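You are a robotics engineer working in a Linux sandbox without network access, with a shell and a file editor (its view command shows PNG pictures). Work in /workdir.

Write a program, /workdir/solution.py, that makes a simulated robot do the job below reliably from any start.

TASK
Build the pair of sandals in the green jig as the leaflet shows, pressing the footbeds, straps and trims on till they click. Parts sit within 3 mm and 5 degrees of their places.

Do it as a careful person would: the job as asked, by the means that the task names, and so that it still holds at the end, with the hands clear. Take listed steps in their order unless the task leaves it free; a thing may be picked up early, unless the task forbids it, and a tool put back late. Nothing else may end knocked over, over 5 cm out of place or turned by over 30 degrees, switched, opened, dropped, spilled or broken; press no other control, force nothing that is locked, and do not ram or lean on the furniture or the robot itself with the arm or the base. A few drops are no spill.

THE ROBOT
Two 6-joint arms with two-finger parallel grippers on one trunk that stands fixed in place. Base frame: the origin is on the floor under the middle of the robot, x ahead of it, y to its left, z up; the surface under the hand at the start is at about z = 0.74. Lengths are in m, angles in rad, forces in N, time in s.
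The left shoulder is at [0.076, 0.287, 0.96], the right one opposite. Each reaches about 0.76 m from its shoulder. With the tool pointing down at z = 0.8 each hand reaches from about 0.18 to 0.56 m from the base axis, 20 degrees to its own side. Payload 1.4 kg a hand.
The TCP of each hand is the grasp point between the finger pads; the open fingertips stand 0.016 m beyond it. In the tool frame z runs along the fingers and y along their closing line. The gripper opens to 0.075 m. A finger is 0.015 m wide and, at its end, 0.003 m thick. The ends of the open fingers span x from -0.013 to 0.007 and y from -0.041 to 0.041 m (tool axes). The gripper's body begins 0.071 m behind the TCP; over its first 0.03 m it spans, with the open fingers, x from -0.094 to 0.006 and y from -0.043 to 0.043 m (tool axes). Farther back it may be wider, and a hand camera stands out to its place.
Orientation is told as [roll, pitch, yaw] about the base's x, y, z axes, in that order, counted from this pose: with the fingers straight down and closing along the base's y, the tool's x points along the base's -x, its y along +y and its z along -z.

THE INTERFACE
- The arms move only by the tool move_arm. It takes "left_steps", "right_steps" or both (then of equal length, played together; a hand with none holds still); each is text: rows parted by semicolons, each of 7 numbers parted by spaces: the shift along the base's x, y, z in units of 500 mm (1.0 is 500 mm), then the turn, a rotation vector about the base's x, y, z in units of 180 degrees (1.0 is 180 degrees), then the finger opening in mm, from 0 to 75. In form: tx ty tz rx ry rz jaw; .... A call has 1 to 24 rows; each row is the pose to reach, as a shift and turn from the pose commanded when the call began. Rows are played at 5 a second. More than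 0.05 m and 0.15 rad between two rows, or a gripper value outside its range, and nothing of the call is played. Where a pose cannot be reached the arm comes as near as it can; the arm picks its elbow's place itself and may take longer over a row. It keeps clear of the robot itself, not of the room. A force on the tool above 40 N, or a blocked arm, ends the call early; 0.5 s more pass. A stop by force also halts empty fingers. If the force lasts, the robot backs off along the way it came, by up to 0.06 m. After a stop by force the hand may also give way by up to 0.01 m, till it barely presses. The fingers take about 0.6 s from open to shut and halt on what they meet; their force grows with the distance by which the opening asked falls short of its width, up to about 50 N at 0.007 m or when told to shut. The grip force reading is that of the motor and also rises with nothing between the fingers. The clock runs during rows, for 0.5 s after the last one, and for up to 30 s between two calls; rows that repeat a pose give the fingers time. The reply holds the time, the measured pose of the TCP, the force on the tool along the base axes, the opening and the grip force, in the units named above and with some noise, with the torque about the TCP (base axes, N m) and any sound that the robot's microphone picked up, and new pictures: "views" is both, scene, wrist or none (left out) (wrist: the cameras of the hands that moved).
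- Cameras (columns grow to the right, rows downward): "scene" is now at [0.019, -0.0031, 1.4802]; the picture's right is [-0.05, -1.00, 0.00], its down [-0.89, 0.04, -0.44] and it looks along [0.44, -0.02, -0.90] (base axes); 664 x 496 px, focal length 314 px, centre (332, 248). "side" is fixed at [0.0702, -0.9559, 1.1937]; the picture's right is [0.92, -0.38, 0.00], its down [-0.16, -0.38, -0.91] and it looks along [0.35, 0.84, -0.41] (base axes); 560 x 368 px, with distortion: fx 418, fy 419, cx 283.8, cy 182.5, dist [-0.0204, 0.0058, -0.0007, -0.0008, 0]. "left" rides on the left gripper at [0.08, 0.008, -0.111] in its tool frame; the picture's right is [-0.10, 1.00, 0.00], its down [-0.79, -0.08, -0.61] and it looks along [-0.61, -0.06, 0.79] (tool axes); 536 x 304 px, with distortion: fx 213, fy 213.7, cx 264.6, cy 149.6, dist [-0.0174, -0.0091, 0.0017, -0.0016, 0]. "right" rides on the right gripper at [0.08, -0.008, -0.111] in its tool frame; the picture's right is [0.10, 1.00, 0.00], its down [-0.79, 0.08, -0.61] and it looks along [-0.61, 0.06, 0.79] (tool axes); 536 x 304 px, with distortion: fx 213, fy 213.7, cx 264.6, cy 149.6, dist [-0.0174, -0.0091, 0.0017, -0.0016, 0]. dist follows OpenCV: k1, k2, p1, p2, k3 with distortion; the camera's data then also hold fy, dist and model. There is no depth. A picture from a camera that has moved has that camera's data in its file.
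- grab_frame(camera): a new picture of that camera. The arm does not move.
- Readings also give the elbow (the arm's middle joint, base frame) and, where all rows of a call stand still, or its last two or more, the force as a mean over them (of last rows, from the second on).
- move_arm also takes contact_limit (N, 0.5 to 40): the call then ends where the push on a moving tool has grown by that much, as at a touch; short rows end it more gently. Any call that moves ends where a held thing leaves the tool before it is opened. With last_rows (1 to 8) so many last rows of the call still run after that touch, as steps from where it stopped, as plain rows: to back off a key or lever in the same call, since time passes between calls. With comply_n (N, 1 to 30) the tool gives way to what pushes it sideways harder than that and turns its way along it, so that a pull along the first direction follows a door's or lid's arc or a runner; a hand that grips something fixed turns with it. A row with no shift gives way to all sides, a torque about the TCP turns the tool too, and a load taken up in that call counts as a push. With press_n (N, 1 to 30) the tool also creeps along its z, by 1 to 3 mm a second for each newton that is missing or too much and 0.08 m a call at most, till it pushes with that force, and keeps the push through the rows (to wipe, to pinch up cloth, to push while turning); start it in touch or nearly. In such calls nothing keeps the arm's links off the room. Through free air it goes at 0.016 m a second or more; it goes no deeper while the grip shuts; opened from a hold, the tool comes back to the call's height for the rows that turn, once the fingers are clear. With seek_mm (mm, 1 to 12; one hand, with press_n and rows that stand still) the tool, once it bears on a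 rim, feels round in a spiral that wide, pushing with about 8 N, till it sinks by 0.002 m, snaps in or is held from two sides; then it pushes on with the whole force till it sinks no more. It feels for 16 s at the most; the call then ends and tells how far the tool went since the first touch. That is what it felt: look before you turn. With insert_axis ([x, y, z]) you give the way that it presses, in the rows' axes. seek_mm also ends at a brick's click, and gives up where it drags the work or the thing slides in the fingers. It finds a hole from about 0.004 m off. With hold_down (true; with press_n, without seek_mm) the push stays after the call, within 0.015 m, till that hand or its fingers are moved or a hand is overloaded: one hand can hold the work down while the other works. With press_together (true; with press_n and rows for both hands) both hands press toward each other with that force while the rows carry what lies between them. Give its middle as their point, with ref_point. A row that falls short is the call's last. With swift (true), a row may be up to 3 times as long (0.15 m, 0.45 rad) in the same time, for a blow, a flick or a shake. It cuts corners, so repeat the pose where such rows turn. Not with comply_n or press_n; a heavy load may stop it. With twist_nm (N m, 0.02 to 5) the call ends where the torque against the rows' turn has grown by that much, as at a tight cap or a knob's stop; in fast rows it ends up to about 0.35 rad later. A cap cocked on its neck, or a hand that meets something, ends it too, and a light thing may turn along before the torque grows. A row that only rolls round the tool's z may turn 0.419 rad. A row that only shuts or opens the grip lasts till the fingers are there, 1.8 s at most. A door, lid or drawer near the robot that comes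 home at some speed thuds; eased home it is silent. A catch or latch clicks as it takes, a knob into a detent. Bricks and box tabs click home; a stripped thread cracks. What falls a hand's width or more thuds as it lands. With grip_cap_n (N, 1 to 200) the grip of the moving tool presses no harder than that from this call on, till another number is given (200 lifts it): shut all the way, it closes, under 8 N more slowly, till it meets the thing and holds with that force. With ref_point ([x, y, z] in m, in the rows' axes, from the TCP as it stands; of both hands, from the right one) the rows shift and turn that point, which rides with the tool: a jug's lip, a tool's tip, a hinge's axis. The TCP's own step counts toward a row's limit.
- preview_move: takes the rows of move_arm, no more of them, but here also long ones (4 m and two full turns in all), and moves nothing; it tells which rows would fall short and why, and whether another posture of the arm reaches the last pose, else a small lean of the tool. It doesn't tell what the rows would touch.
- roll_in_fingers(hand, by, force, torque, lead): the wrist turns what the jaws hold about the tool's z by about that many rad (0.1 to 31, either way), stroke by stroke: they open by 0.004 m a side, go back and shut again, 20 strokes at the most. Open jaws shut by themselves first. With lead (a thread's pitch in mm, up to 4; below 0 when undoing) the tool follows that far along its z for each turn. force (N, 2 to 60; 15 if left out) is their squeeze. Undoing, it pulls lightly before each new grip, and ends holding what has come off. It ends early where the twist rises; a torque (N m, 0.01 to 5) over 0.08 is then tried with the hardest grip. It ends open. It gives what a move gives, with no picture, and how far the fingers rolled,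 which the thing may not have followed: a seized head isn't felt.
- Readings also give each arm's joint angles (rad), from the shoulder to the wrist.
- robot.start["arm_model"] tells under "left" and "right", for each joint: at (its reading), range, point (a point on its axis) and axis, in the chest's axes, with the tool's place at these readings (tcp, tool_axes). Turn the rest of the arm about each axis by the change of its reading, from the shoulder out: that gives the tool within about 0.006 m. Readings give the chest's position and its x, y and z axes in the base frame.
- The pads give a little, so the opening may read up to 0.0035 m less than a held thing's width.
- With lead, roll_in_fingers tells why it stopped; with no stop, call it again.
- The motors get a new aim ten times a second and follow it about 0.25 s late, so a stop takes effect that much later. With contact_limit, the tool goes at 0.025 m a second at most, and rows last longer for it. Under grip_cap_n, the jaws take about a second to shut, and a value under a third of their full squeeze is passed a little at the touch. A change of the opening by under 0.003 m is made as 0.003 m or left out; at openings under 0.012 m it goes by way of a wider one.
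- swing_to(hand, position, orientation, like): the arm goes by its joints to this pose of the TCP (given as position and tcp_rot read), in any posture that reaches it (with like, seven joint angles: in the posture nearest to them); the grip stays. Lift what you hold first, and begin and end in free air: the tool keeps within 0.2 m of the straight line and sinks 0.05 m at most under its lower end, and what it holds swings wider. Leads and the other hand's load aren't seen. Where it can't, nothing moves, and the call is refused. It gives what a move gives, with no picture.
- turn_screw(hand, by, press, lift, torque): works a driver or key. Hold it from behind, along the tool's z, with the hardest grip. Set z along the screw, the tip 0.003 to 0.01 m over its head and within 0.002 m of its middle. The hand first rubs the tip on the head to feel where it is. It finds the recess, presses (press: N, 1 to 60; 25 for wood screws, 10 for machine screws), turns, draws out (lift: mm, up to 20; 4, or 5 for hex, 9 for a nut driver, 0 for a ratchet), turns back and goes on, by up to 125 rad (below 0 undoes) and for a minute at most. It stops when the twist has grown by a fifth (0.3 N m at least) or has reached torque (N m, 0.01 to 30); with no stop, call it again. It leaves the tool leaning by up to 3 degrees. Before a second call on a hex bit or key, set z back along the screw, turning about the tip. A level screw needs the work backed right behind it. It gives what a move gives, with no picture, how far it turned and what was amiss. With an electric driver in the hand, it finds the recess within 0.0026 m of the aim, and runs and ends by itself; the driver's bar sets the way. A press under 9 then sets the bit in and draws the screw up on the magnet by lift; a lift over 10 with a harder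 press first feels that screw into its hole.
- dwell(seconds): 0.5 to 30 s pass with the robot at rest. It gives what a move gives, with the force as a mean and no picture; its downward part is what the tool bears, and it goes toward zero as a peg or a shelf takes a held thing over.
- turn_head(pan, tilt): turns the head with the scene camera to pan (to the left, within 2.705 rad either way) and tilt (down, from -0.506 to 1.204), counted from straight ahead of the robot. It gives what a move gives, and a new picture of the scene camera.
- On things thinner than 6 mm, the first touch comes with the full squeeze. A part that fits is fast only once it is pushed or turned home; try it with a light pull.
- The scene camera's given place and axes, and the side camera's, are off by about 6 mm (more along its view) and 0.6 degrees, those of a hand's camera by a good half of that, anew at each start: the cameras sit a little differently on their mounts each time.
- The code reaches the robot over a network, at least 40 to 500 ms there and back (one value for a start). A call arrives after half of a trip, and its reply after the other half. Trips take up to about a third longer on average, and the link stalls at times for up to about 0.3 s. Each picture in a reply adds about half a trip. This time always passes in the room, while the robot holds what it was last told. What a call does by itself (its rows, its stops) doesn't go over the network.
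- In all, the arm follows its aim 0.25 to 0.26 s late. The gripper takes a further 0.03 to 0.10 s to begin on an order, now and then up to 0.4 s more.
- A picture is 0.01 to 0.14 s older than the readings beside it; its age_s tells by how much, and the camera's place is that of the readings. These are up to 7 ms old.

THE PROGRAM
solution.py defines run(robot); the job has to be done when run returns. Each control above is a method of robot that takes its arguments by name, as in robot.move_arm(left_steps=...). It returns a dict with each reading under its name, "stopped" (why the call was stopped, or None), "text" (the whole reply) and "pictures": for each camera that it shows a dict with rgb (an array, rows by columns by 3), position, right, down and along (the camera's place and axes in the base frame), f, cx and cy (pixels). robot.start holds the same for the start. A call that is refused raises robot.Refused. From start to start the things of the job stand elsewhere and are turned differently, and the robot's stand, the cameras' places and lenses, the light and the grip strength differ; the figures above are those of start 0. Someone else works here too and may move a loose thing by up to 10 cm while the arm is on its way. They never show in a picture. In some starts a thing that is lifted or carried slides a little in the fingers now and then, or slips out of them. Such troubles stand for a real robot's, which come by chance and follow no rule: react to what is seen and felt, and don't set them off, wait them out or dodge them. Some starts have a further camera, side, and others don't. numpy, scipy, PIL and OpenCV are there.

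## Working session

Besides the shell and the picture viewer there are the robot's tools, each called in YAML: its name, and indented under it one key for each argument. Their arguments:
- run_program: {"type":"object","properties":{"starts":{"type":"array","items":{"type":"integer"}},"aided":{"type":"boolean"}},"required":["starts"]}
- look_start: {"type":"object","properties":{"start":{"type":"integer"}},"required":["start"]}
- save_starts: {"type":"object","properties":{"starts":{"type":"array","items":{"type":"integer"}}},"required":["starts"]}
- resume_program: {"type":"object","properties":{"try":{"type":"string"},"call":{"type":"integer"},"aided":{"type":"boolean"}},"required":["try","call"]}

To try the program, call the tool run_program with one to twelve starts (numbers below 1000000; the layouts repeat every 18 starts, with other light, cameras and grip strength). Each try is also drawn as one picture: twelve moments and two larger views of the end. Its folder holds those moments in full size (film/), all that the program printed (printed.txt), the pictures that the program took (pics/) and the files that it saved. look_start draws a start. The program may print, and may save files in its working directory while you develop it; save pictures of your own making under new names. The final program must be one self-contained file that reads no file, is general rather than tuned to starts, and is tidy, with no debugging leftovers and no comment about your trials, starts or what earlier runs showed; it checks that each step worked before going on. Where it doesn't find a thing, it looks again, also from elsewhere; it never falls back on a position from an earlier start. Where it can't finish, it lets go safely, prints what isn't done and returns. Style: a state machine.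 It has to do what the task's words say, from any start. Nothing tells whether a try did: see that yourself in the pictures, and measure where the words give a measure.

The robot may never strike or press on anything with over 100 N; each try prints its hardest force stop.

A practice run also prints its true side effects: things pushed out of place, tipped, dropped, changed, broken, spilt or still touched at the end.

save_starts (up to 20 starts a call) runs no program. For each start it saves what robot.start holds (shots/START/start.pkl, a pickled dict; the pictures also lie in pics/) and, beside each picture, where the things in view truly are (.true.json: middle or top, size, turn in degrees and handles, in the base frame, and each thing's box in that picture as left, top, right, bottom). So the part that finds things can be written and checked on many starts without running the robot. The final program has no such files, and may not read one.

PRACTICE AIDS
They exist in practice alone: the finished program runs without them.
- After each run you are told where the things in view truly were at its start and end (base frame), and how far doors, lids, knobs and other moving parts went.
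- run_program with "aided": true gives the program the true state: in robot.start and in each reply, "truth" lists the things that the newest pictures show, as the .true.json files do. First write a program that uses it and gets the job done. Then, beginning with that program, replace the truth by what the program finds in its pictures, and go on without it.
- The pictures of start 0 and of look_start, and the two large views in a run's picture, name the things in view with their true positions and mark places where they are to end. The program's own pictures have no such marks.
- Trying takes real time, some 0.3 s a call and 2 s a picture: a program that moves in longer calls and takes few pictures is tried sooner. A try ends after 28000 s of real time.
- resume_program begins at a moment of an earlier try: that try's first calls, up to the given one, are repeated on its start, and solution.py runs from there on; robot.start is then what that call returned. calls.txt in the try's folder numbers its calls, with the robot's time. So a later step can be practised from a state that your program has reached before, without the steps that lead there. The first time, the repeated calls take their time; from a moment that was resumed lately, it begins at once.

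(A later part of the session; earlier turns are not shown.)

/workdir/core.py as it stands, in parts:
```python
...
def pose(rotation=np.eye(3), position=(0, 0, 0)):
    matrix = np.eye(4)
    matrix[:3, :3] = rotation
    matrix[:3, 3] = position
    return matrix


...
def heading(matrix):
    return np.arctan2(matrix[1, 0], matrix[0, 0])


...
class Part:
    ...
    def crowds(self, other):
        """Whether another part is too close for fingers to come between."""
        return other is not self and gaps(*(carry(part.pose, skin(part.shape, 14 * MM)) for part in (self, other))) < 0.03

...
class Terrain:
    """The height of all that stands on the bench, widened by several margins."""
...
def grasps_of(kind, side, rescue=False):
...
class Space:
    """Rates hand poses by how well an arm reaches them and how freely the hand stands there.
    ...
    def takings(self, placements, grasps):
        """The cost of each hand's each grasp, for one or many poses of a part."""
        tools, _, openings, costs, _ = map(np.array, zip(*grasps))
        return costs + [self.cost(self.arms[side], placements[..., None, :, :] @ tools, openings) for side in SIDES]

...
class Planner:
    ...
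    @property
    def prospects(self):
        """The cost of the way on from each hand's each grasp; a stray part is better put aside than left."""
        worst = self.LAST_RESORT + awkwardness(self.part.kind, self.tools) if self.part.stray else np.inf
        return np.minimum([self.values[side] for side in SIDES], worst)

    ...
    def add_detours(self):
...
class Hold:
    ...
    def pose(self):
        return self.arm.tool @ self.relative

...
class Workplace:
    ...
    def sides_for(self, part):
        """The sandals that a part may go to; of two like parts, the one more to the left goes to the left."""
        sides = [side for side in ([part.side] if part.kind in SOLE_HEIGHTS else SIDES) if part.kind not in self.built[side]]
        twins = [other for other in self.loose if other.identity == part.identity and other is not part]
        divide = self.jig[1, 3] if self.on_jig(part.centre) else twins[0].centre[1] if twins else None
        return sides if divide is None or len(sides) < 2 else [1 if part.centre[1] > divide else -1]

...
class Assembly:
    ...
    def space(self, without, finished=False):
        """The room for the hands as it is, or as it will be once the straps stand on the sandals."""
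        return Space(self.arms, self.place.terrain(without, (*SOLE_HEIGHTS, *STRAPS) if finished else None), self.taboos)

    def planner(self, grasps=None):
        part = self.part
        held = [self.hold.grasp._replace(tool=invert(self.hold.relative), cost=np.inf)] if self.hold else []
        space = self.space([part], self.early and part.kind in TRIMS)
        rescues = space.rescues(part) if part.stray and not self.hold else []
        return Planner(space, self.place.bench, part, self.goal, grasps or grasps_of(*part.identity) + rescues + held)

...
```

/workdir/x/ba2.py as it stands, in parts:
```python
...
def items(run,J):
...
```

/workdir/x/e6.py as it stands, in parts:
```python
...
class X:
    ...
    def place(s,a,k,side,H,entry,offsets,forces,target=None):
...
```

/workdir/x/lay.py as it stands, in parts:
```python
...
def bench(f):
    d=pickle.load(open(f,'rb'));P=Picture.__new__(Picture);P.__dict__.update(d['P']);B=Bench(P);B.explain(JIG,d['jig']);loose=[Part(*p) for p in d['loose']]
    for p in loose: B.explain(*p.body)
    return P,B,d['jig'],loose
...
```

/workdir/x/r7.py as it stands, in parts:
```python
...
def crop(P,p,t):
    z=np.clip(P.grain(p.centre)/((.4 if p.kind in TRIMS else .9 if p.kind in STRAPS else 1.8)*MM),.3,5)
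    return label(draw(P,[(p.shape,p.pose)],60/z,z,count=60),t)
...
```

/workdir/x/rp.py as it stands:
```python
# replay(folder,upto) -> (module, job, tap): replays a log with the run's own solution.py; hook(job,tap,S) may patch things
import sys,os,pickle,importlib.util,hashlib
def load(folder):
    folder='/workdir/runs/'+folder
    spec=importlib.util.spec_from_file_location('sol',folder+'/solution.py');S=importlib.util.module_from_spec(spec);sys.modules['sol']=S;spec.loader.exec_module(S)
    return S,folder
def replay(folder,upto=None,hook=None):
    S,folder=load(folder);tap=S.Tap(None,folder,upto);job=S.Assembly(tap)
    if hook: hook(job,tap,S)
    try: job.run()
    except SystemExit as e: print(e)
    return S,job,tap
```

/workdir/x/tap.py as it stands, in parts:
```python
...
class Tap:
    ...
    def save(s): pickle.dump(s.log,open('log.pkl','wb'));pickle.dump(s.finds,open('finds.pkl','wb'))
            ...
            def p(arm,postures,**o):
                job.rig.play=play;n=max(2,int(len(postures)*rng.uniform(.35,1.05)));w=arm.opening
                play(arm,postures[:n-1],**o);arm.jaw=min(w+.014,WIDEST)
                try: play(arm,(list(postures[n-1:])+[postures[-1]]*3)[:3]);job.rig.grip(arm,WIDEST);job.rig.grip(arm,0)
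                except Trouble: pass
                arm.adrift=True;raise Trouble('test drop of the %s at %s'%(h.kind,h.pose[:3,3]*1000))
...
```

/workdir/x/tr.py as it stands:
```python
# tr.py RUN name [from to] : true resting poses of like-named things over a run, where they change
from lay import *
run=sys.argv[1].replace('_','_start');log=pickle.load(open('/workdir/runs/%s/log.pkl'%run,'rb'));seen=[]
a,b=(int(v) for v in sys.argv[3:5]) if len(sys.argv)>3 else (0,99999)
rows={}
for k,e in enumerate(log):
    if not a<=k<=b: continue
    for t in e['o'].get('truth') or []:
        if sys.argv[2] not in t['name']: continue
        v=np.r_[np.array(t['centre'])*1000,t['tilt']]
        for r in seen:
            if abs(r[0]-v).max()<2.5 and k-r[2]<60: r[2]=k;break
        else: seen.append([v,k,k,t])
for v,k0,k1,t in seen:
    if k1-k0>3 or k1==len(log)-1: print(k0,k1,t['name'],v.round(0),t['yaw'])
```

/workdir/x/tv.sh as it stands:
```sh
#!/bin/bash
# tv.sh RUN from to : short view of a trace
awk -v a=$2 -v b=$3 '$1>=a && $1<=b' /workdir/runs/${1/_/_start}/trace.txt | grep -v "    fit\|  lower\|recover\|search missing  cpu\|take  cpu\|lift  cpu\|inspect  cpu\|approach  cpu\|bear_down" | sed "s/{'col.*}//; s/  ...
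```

```bash
cd /workdir && cat > x/u5.py <<'EOF'
from rp import *
import numpy as np
def hook(job,tap,S):
    opt=job.options
    def options(kind):
        if kind=='toe' and len(job.place.built[1])+len(job.place.built[-1])>=7:
            for part in job.place.loose:
                if part.kind=='toe':
                    job.part=part;job.side=job.place.sides_for(part)[0];job.early=False
                    P=job.planner();tk=P.space.takings(part.pose,P.grasps)
                    print(len(tap.log),'toe',part.centre*1000,part.stray,'yaw',np.degrees(S.heading(part.pose)),'axes',part.pose[:3,:3].round(2).tolist(),'finite takings',np.isfinite(tk).sum(1))
                    import pickle
                    pickle.dump(dict(pose=part.pose,loose=[(p.identity,p.pose) for p in job.place.loose],jig=job.place.jig,ground=job.place.bench.ground,err={s:a.errors for s,a in job.arms.items()}),open('/workdir/v/179.pkl','wb'))
                    free=S.Space(job.arms,S.Terrain(S.Terrain.BARE,[]))
                    t0=free.takings(part.pose,P.grasps);print(' free',np.isfinite(t0).sum(1))
                    for k in np.flatnonzero(np.isfinite(t0).any(0)): print('  ',k,P.grasps[k].width,t0[:,k],tk[:,k])
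                    P.add_detours();print(' prospects',np.isfinite(P.prospects).sum(1),(tk+P.prospects).min())
                    res=S.grasps_of(*part.identity,True);print(' rescues',np.isfinite(P.space.takings(part.pose,res)).sum(1))
                    for o in job.place.loose: print('   ',o.kind,o.centre*1000,o.crowds(part) if o is not part else '')
                    raise SystemExit
        return opt(kind)
    job.options=options
replay('040_start179',None,hook)
EOF
./tv.sh 040_179 0 2000 | grep -n "choose\|!!" | tail -30; cd x && time OMP_NUM_THREADS=1 timeout 560 python3 u5.py
```

```text
Setback: the right arm was stopped: stopped in row 5 (right hand): the held thing left the tool; the commanded pose is now the measured one
Setback: the footbed is not held as it should be
309 toe [ 237.5 -354.   752. ] False yaw -89.93388595034922 axes [[0.0, 0.21, 0.98], [-0.0, 0.98, -0.21], [-1.0, -0.0, 0.0]] finite takings [0 0]
 free [0 7]
   42 0.06459999999999999 [inf 0.7] [inf inf]
   44 0.06459999999999999 [inf 0.4] [inf inf]
   46 0.06459999999999999 [inf 0.2] [inf inf]
   48 0.06459999999999999 [inf  0.] [inf inf]
   50 0.06459999999999999 [inf 0.5] [inf inf]
   62 0.0026000000000000003 [inf 0.8] [inf inf]
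   64 0.0026000000000000003 [inf 2.2] [inf inf]
 prospects [82 82] inf
 rescues [0 0]
    toe [ 237.5 -354.   752. ] 
    instep [296.8 386.8 753. ] False
    instep [ 272.7 -473.9  753. ] False
    ankle [210.5 218.  751. ] False
    ankle [ 307.1 -343.9  777.9] False
    flower [ 220.4 -248.6  744.4] False
    flower [209.9 479.8 744.4] False
    buckle [212.6 144.1 744.2] False
    buckle [ 230.  -157.6  744.2] False
    dome [230.7  10.5 746. ] False
    dome [242.  -29.4 746. ] False
bash: ./tv.sh: No such file or directory

real	1m35.883s
user	1m32.814s
sys	0m0.566s
```

```bash
cd /workdir/x && ./tv.sh 040_179 0 2000 | grep -n "choose\|!!\|search" | cut -c1-170 | tail -50; python3 tr.py 040_179 ankle; python3 tr.py 040_179 toe; ls ../runs/040_start179 ../runs/040_start179/film | head -40
```

```text
3: 40 choose w 8 outsole side 1 arm 1 at [444.9 251. 757.5] tilt 0
13: 64 choose w 8 outsole side -1 arm -1 at [ 429. -113.5 757.5] tilt 0
33: 103 choose w 56 cork side -1 arm 1 at [465.1 392.2 750. ] tilt 0
43: 129 choose w 56 cork side 1 arm -1 at [ 472.3 -225.9 750. ] tilt 29
53: 156 choose w 56 footbed side -1 arm -1 at [ 482.1 -383.3 745.4] tilt 10
55: 167 !! bring the right arm was stopped: stopped in row 5 (right hand): the held thing left the tool; the commanded pose is now th
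57: 171 !! inspect the footbed is not held as it should be
58: 173 choose w 56 footbed side -1 arm -1 at [ 485.6 -326. 745.4] tilt 0
69: 204 choose w 56 footbed side 1 arm 1 at [383. 580.8 745.4] tilt 10
90: 247 choose w 65 toe side 1 arm 1 at [215.5 568. 752.1] tilt 27
93: 264 choose w 3 toe side 1 arm -1 at [ 412.4 -106.2 752. ] tilt 0
106: 310 !! choose no toe is found within reach
107: 310 choose 
108: 311 !! choose no toe is found within reach
109: 311 choose 
110: 312 !! choose no toe is found within reach
111: 312 choose 
112: 313 !! choose no toe is found within reach
113: 313 choose 
114: 314 !! choose no toe is found within reach
115: 314 choose 
116: 315 !! choose no toe is found within reach
117: 315 choose 
0 315 ankle strap [215. 217. 751.  90.] 110.0
0 255 toe strap [231. 567. 752.  90.] 172.0
0 315 toe strap [ 214. -363.  752.   90.] 76.0
262 274 toe strap [ 398. -126.  752.   90.] 71.0
277 291 toe strap [330. -50. 906.  46.] 151.0
304 315 toe strap [471. 128. 801.   0.] 90.0
../runs/040_start179:
calls.txt
film
film.png
finds.pkl
log.pkl
pics
printed.txt
solution.py
trace.txt

../runs/040_start179/film:
00_0s.png
01_50s.png
02_77s.png
03_105s.png
04_155s.png
05_192s.png
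06_254s.png
07_317s.png
08_396s.png
09_490s.png
10_550s.png
11_591s.png
```

View /workdir/runs/040_start179/film.png

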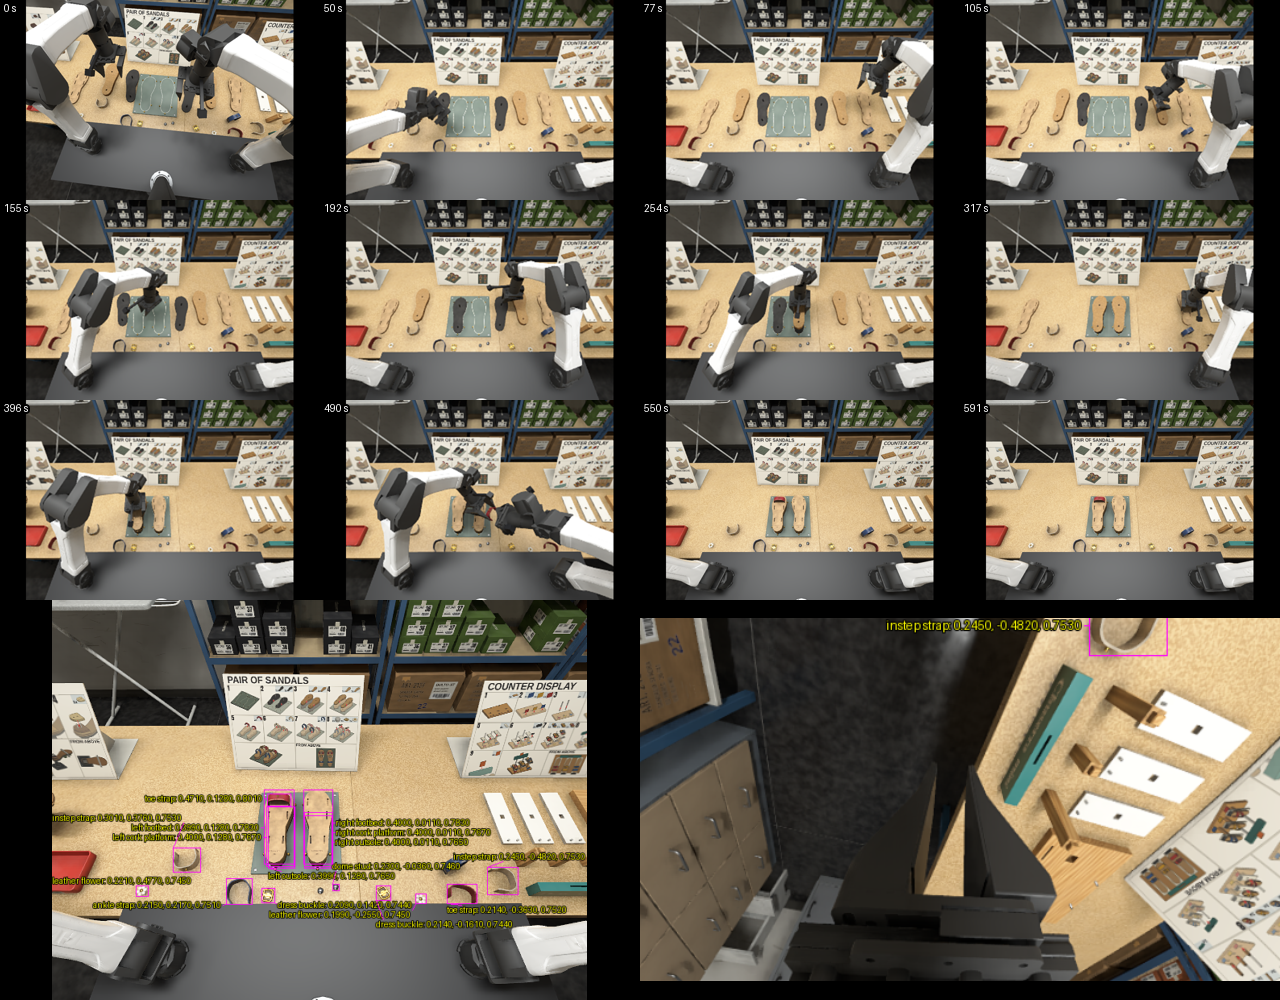

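```bash
cd /workdir/x && ./tv.sh 040_179 0 130 | cut -c1-170 | head -60; grep -n "def crowds" -A8 ../src/f_finder.py; cat ../src/f_finder.py
```

```text
 5 survey missing flower buckle dome
 37 calibrate missing buckle dome
 40 choose w 8 outsole side 1 arm 1 at [444.9 251. 757.5] tilt 0
 52 inspect fit w=7.0
 55 measure [-1.4 -0.9 19.7 2.4 1.6 -5.9] aim [0. 0.]
 55 bring 
 57 measure [-0.8 1.1 10. 5.3 3.1 1.7] aim [0. 0.]
 58 align 
 60 measure [-1.2 0.2 0.2 -4.2 0.6 5.4] aim [0. 0.]
 61 insert snaps 0
 63 release 
 64 verify [ 0. 0. 0.1 -13.2 3. 0. ]
 64 choose w 8 outsole side -1 arm -1 at [ 429. -113.5 757.5] tilt 0
 76 inspect fit w=7.0
 79 measure [-3.2 -4.2 17.3 -8.9 2.9 3. ] aim [0. 0.]
 79 bring 
 81 measure [ 0.4 -1.6 9.8 -7.8 5.2 -0.5] aim [0. 0.]
 82 align 
 85 measure [ 2. 0.7 4.3 4.6 -13.7 3.2] aim [0. 0.]
 85 insert snaps 0
 86 withdraw 
 88 measure [-0.8 -0.8 11.4 -5.9 8. -1.7] aim [0. 0.]
 90 align 
 93 measure [ 1.2 0.2 5. -2. 1.8 1.4] aim [0. 0.]
 93 insert snaps 0
 94 withdraw 
 96 measure [-0.3 -0.6 11.6 -5.2 3.6 -0.9] aim [-0.5 -0.2]
 97 align 
 99 measure [-0.5 -0.5 0.2 -6.2 2.3 -0.5] aim [-0.5 -0.2]
 100 insert snaps 0
 102 release 
 103 verify [ 0. -0. -0.1 -2.1 4.1 -0. ]
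 103 choose w 56 cork side -1 arm 1 at [465.1 392.2 750. ] tilt 0
 115 inspect fit w=56.9
 118 measure [-1.8 -0.4 39.2 5. -6.4 -0.9] aim [0. 0.]
 118 bring 
 120 measure [ 0.6 1.6 32. -3.9 5.5 9. ] aim [0. 0.]
 123 align 
 125 measure [ 0.1 0.1 15.5 2.3 -0.5 -0.4] aim [0. 0.]
 126 insert snaps 0
 128 release 
 129 verify [-0. -0.4 -0.7 7.5 1.3 0.3]
 129 choose w 56 cork side 1 arm -1 at [ 472.3 -225.9 750. ] tilt 29
149:    def crowds(self, other):
150-        """Whether another part is too close for fingers to come between."""
151-        return other is not self and gaps(*(carry(part.pose, skin(part.shape, 14 * MM)) for part in (self, other))) < 0.03
152-
153-    def agrees(self, other):
154-        """Whether two sightings are of one part in one pose."""
155-        return (self.identity == other.identity and self.overlaps(other)
156-                and norm(misfit(self.kind, self.pose, other.pose)[3:]) < (25 if self.kind in TRIMS else 7) * DEG)
157-


# ---------------------------------------------------------------- finding parts on the bench

WHITENING = np.array([[0.3, 0.4, 0.3], [2.5, -2.5, 0], [0, 1.8, -1.8]], np.float32)
SHADOW = (-0.45, -0.48, -0.5, 0)
PASS_MARKS = dict(zip(KINDS, (0.62, 0.6, 0.62, 0.62, 0.58, 0.62, 0.6, 0.5, 0.68)))


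def logarithm(colours):
    return np.log(colours).astype(np.float32) @ WHITENING.T


def blur(image, width):
    return cv2.GaussianBlur(image, (0, 0), max(width, 0.1), borderType=cv2.BORDER_REPLICATE)


def flatten(eye, points):
    """The spots of the bench that these points hide from an eye."""
    return eye[:2] + (points - eye)[..., :2] * (eye[2] - TABLE) / np.maximum(eye[2] - points[..., 2:], 0.02)


def sixteenths(pixels):
    """Pixels as OpenCV draws them on a canvas of twice the size."""
    return np.ascontiguousarray(np.rint((2 * pixels + 0.5) * 16), np.int32)


def paint(canvas, shape, placement, eye, pixels):
    """Draws by how much a shape's shades differ from the bench, and its cover, with its points at these pixels."""
    corners = apply(placement, shape.points)[shape.faces]
    facing = ((shape.normals @ placement[:3, :3].T) * (eye - corners[:, 0])).sum(1) > 0
    order = np.flatnonzero(facing)[np.argsort(corners[facing, :, 2].mean(1))]
    shades = np.c_[shape.shades(placement, eye)[order] - 1, np.ones(len(order))]
    for triangle, shade in zip(sixteenths(pixels)[shape.faces[order]], shades.tolist()):
        cv2.fillConvexPoly(canvas, triangle, shade, cv2.LINE_8, 4)


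class Overhead:
    """A square patch of a picture laid flat on the bench, with slow changes of light taken out."""

    HALO = 8 * MM

    def __init__(self, picture, centre, size, pitch):
        self.eye, self.centre, self.pitch, self.size = picture.pose[:3, 3], centre, pitch, size
        steps = (np.arange(size) - size // 2) * pitch
        self.corner = np.asarray(centre) + steps[0]
        x, y = np.meshgrid(steps + centre[0], steps + centre[1])
        local = apply(invert(picture.pose), np.stack([x, y, np.full_like(x, TABLE)], -1))
        pixels = picture.pixels(local)
        valid = (picture.sees(pixels) & (local[..., 2] > 0.03)).astype(np.float32)
        middle = size // 2
        grain = pitch / np.sqrt(abs(np.linalg.det([pixels[middle + 1, middle] - pixels[middle, middle],
                                                   pixels[middle, middle + 1] - pixels[middle, middle]])) + 1e-6)
        self.softness = np.hypot(min(0.7 * grain / pitch, 3), 0.7)
        self.seen = valid.mean()
        colours = blur(logarithm(picture.sample(pixels) + 8), 0.7) * valid[..., None]
        detail = colours - blur(colours, self.HALO / pitch) * (valid / (blur(valid, self.HALO / pitch) + 1e-6))[..., None]
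        self.spectra = self.transform(detail, (detail ** 2).sum(-1), valid)

    def transform(self, *layers):
        return fft.rfft2(np.moveaxis(np.dstack(layers), -1, 0), (self.size, self.size))

    def template(self, shape, placement):
        """How the part would look here, the zone that tells of it, and the corner of both."""
        points = apply(placement, shape.points)
        flat = flatten(self.eye, points)
        margin = 0.5 * self.HALO + 2 * self.pitch
        both = np.vstack([flat, points[:, :2]])
        corner = both.min(0) - margin
        size = np.clip((both.max(0) + margin - corner) / self.pitch + 1, 1, self.size).astype(int)
        canvas = np.zeros((2 * size[1], 2 * size[0], 4), np.float32)
        below = sixteenths((points[:, :2] - corner) / self.pitch)
        for triangle in below[shape.faces[shape.normals @ placement[2, :3] > 0.1]]:
            cv2.fillConvexPoly(canvas, triangle, SHADOW, cv2.LINE_8, 4)
        canvas = blur(canvas, 3 * MM / self.pitch)
        paint(canvas, shape, placement, self.eye, (flat - corner) / self.pitch)
        canvas = cv2.resize(canvas, tuple(size.tolist()), interpolation=cv2.INTER_AREA)
        colours = logarithm(1 + 0.92 * blur(canvas[..., :3], self.softness))
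        detail = colours - cv2.GaussianBlur(colours, (0, 0), self.HALO / self.pitch, borderType=cv2.BORDER_CONSTANT)
        zone = np.minimum(blur(canvas[..., 3], 0.25 * margin / self.pitch + 0.5) * 5, 1)
        return detail, zone, corner

    def match(self, shape, placement):
        """Slides the part over the patch: the likeness (1 at best) at each place, and the first place's shift."""
        detail, zone, corner = self.template(shape, placement)
        own = (detail ** 2).sum(-1) * zone
        products = self.spectra * self.transform(detail * zone[..., None], zone, 0.6 * own).conj()
        shared, total = fft.irfft2([products[:-2].sum(0), products[-2:].sum(0)], (self.size, self.size))
        rows, columns = self.size + 1 - np.array(zone.shape)
        return (2 * shared / (total + 0.4 * own.sum()))[:rows, :columns], self.corner - corner


def stances(kind):
    """The ways in which a part rests on the bench, each with the turn after which it looks the same."""
    if kind in STRAPS:
        lying = shift(z=STRAPS[kind].band / 2 * MM) @ turn(y=np.pi / 2) @ shift(z=-STRAPS[kind].crown / 2 * MM)
        return [(lying, 2 * np.pi), (np.eye(4), np.pi)]
    return [(np.eye(4), 2 * np.pi / SYMMETRY[kind])]


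def tumbles(kind):
    """The further ways in which a trim may rest once it has fallen: upside down, or on its edge."""
    for way in (turn(x=np.pi), turn(y=np.pi / 2), turn(x=np.pi / 2)):
        points = apply(way, shape_of(kind, 1).points)
        yield shift(*-(points.min(0) + points.max(0))[:2] / 2, -points[:, 2].min()) @ way


def leaning(kind, ups):
    """By what angle a part is off its nearest stance, with each of these directions of its frame pointing up."""
    due = np.array([(stance @ symmetry)[2, :3] for stance, _ in stances(kind) for symmetry in symmetries(kind)])
    return np.arccos(np.clip(ups @ due.T, -1, 1)).min(-1)


@dataclass(eq=False)
class Part:
    """A loose part; a stray one does not simply lie on the bench, but on, under or against something."""
    kind: str
    side: int
    pose: np.ndarray
    score: float = 0.0
    grain: float = 0.0
    support: float = 0.0
    stray: bool = False

    @property
    def identity(self):
        return self.kind, self.side

    @property
    def shape(self):
        return shape_of(self.kind, self.side)

    @property
    def body(self):
        return self.shape, self.pose

    @property
    def points(self):
        return apply(self.pose, self.shape.points)

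    @property
    def centre(self):
        return (self.points.min(0) + self.points.max(0)) / 2

    @property
    def distant(self):
        return self.grain > 1.3 * MM

    def crowds(self, other):
        """Whether another part is too close for fingers to come between."""
        return other is not self and gaps(*(carry(part.pose, skin(part.shape, 14 * MM)) for part in (self, other))) < 0.03

    def agrees(self, other):
        """Whether two sightings are of one part in one pose."""
        return (self.identity == other.identity and self.overlaps(other)
                and norm(misfit(self.kind, self.pose, other.pose)[3:]) < (25 if self.kind in TRIMS else 7) * DEG)

    def overlaps(self, other):
        hulls = [cv2.convexHull(part.points[:, :2].astype(np.float32) / MM) for part in (self, other)]
        return cv2.intersectConvexConvex(*hulls)[0] > 0.25 * min(map(cv2.contourArea, hulls))


def patch_for(kind):
    """The size and the pitch of the patches in which such a part is looked for."""
    return (120, 4 * MM) if kind in SOLE_HEIGHTS else (144, 2 * MM)


def matches(view, identity, stance, period):
    """The two places of a patch at which a part looks best, for each of its turns."""
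    shape = shape_of(*identity)
    count = int(np.ceil(period * shape.radius / (3.6 * view.pitch)))
    for yaw in np.arange(count if view.seen > 0.02 else 0) * period / count:
        placement = shift(*view.centre, TABLE) @ turn(z=yaw) @ stance
        likeness, first = view.match(shape, placement)
        parallax = 1 - 0.65 * (apply(placement, shape.points)[:, 2].max() - TABLE) / (view.eye[2] - TABLE)
        for _ in range(2):
            best, place = cv2.minMaxLoc(likeness)[1::2]
            if best > 0.3:
                yield Part(*identity, shift(*(first + np.array(place) * view.pitch) * parallax) @ placement, best)
            cv2.circle(likeness, place, int(min(shape.radius, 0.04) / view.pitch), 0, -1)


def candidates(picture, wanted, centre):
    """The likeliest places of each wanted (kind, side) within about 0.1 m of a point on the bench."""
    views = {patch: Overhead(picture, centre, *patch) for patch in {patch_for(kind) for kind, _ in wanted}}
    return [part for kind, side in wanted for way in stances(kind)
            for part in distinct(matches(views[patch_for(kind)], (kind, side), *way))[:3]]


def tiles(picture):
    """Points that divide what a picture shows of the bench into patches, each seen from about one direction."""
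    height = picture.pose[2, 3] - TABLE
    spacing = np.clip(0.3 * height, 0.08, 0.16)
    centres = np.mgrid[0.15:0.75:spacing, -0.72:0.65:spacing].reshape(2, -1).T + spacing / 2
    nearby = level(centres, TABLE)[:, None] + level(circle(0.45 * spacing, corners=6), 0)
    return centres[picture.shows(nearby).any(1) & (norm(centres - picture.pose[:2, 3]) < max(1.35 * height, 0.3))]


def distinct(parts):
    kept = []
    for part in sorted(parts, key=lambda part: -part.score + 40 * part.grain):
        if not any(part.overlaps(other) for other in kept):
            kept.append(part)
    return kept


def examine(picture, part, leeway=1.6):
    """Fits a part's edges, and rates it by these and by its likeness; above 0 is a pass."""
    leeway += 40 * (part.centre[2] - TABLE)
    doubt = upright_spread(part.pose, (leeway, leeway, 0.1), (0.1, 0.1, 4))
    found = fit([picture], [(part.shape, SAME)], part.pose, doubt, count=150)
    better = Part(part.kind, part.side, found.pose, grain=picture.grain(part.centre), support=found.support)
    flat = np.vstack([flatten(picture.pose[:3, 3], better.points), better.points[:, :2]])
    pitch = (2 if part.kind in SOLE_HEIGHTS else 1.25) * MM
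    size = fft.next_fast_len(min(int((np.ptp(flat, axis=0).max() + 0.04) / pitch), 250), True)
    likeness, first = Overhead(picture, (flat.min(0) + flat.max(0)) / 2, size, pitch).match(part.shape, found.pose)
    column, row = np.maximum(np.rint(-first / pitch).astype(int) - 1, 0)
    better.score = (likeness[row:row + 3, column:column + 3].max(initial=0) + found.support) / 2 - PASS_MARKS[part.kind]
    return better


def find_parts(picture, wanted, centres):
    """The parts that a picture shows near these points on the bench."""
    found = [part for centre in centres for part in candidates(picture, wanted, centre)]
    found = [examine(picture, part) for identity in wanted
             for part in distinct([part for part in found if part.identity == identity])[:7]]
    return distinct([part for part in found if picture.shows(part.points).mean() > 0.4
                     and part.score > (0.1 if part.kind in TRIMS and part.grain > 1.8 * MM else 0)])
```

```bash
cd /workdir && python3 - <<'EOF'
from PIL import Image
a=Image.open('runs/040_start179/film/11_591s.png');print(a.size)
b=Image.open('runs/040_start179/film/01_50s.png')
w,h=a.size
box=(int(.6*w),int(.5*h),w,int(.85*h))
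W=Image.new('RGB',(1600,560))
for i,p in enumerate((b,a)): W.paste(p.crop(box).resize((800,530),Image.LANCZOS),(800*i,0))
W.save('v/a.png')
EOF
```

```text
(640, 400)
```

View /workdir/v/a.png

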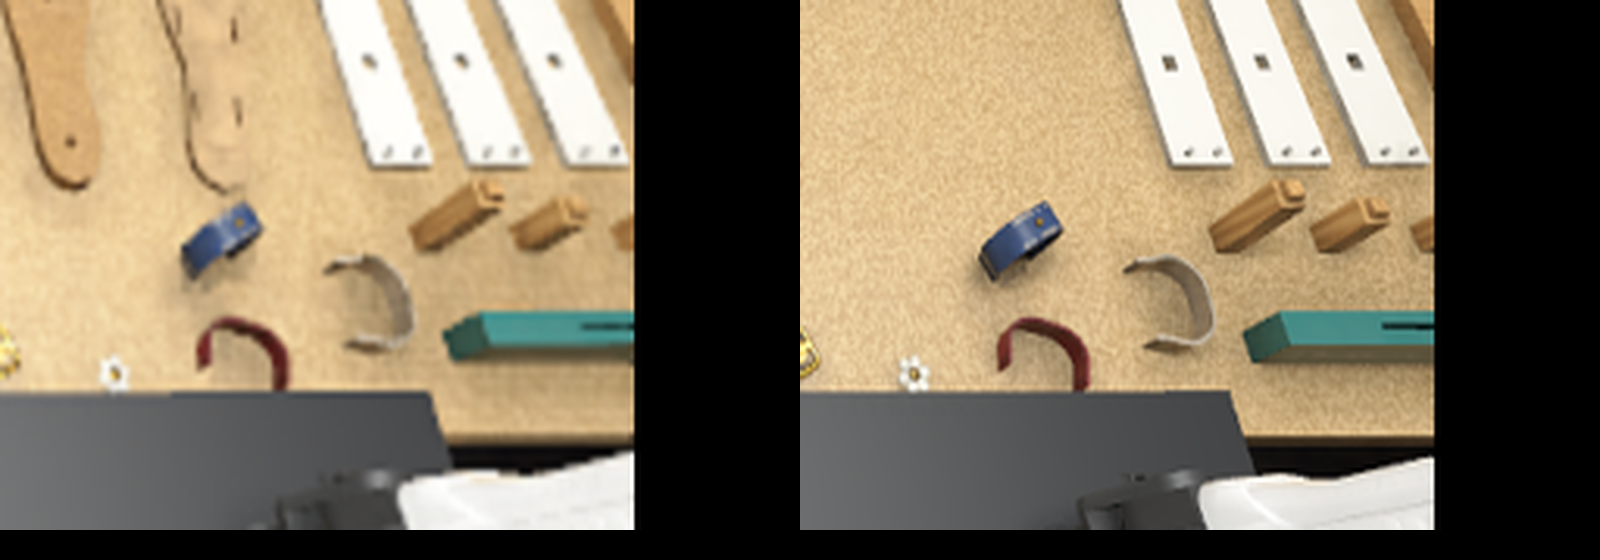

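```bash
cd /workdir/x && ./tv.sh 040_174 0 150 | cut -c1-170 | head -70; python3 tr.py 040_174 outsole 0 400;  python3 tr.py 040_174 buckle 0 400; cat u3.py
```

```text
 5 survey missing instep flower buckle dome
 37 calibrate missing instep flower buckle dome
 39 search missing flower buckle dome
 42 choose EARLY w 38 buckle side 1 arm 1 at [182.3 12.3 744.2] tilt 30
 53 take_trim 
 55 inspect rest w=42.5
 61 rest 
 61 choose EARLY w 38 buckle side -1 arm -1 at [ 198.5 -149.2 744.2] tilt 22
 71 take_trim 
 73 inspect rest w=42.6
 79 rest 
 79 choose EARLY w 16 dome side -1 arm -1 at [171. -60.2 746. ] tilt 30
 89 take_trim 
 91 inspect rest w=14.6
 97 rest 
 97 choose w 8 outsole side 1 arm 1 at [373.4 140.2 757.5] tilt 0
 108 inspect fit w=7.2
 111 measure [ -0.4 -0.9 19.5 -10. -4.1 -1. ] aim [0. 0.]
 111 bring 
 113 measure [ 0.8 1.4 10.4 14.5 -1. 0.9] aim [0. 0.]
 116 align 
 119 measure [-0.5 0.6 2.6 -9.2 -1.1 1.2] aim [0. 0.]
 120 insert snaps 0
 122 release 
 123 verify [ 0. -0. -0.1 -17. 1.3 -0. ]
 125 search missing outsole
 127 search missing outsole
 130 search missing buckle
 132 search missing buckle
 135 search missing buckle
 138 search missing buckle
 141 search missing buckle
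 143 search missing buckle
 146 search missing buckle
 149 search missing buckle
 149 search missing buckle
 149 choose w 8 outsole side -1 arm -1 at [ 386. -271.3 757.5] tilt 0
0 106 left outsole [370. 137. 757.   0.] -89.0
0 62 right outsole [ 403. -229.  757.    0.] -88.0
63 158 right outsole [ 378. -273.  757.    0.] -89.0
118 400 left outsole [350.  29. 767.   1.] -90.0
162 172 right outsole [349. -89. 784.   1.] -90.0
164 185 right outsole [350. -90. 778.   0.] -91.0
166 186 right outsole [351. -88. 775.   1.] -90.0
173 183 right outsole [351. -86. 780.   1.] -90.0
180 189 right outsole [351. -88. 768.   1.] -90.0
190 400 right outsole [350. -89. 765.   0.] -90.0
0 71 dress buckle [ 193. -149.  744.    0.] -30.0
0 53 dress buckle [180.  12. 744.   0.] 141.0
59 400 dress buckle [315. 448. 745.   0.] 113.0
78 158 dress buckle [ 286. -252.  753.    0.] -123.0
164 185 dress buckle [259. -65. 773.   0.] -126.0
166 186 dress buckle [260. -64. 769.   1.] -125.0
180 271 dress buckle [260. -64. 762.   1.] -125.0
272 360 dress buckle [258. -67. 760.   0.] -127.0
333 400 dress buckle [257. -70. 760.   0.] -131.0
from lay import *
ims=[]
for a in sys.argv[1:]:
    run,k=a.split(':');log=pickle.load(open('/workdir/runs/%s/log.pkl'%run.replace('_','_start'),'rb'));k=int(k)
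    while not log[k]['o'].get('pictures'): k+=1
    ims.append(label(cv2.imdecode(list(log[k]['o']['pictures'].values())[0]['rgb'],1),'%s %d'%(run,k)))
sheet(ims,2)
```

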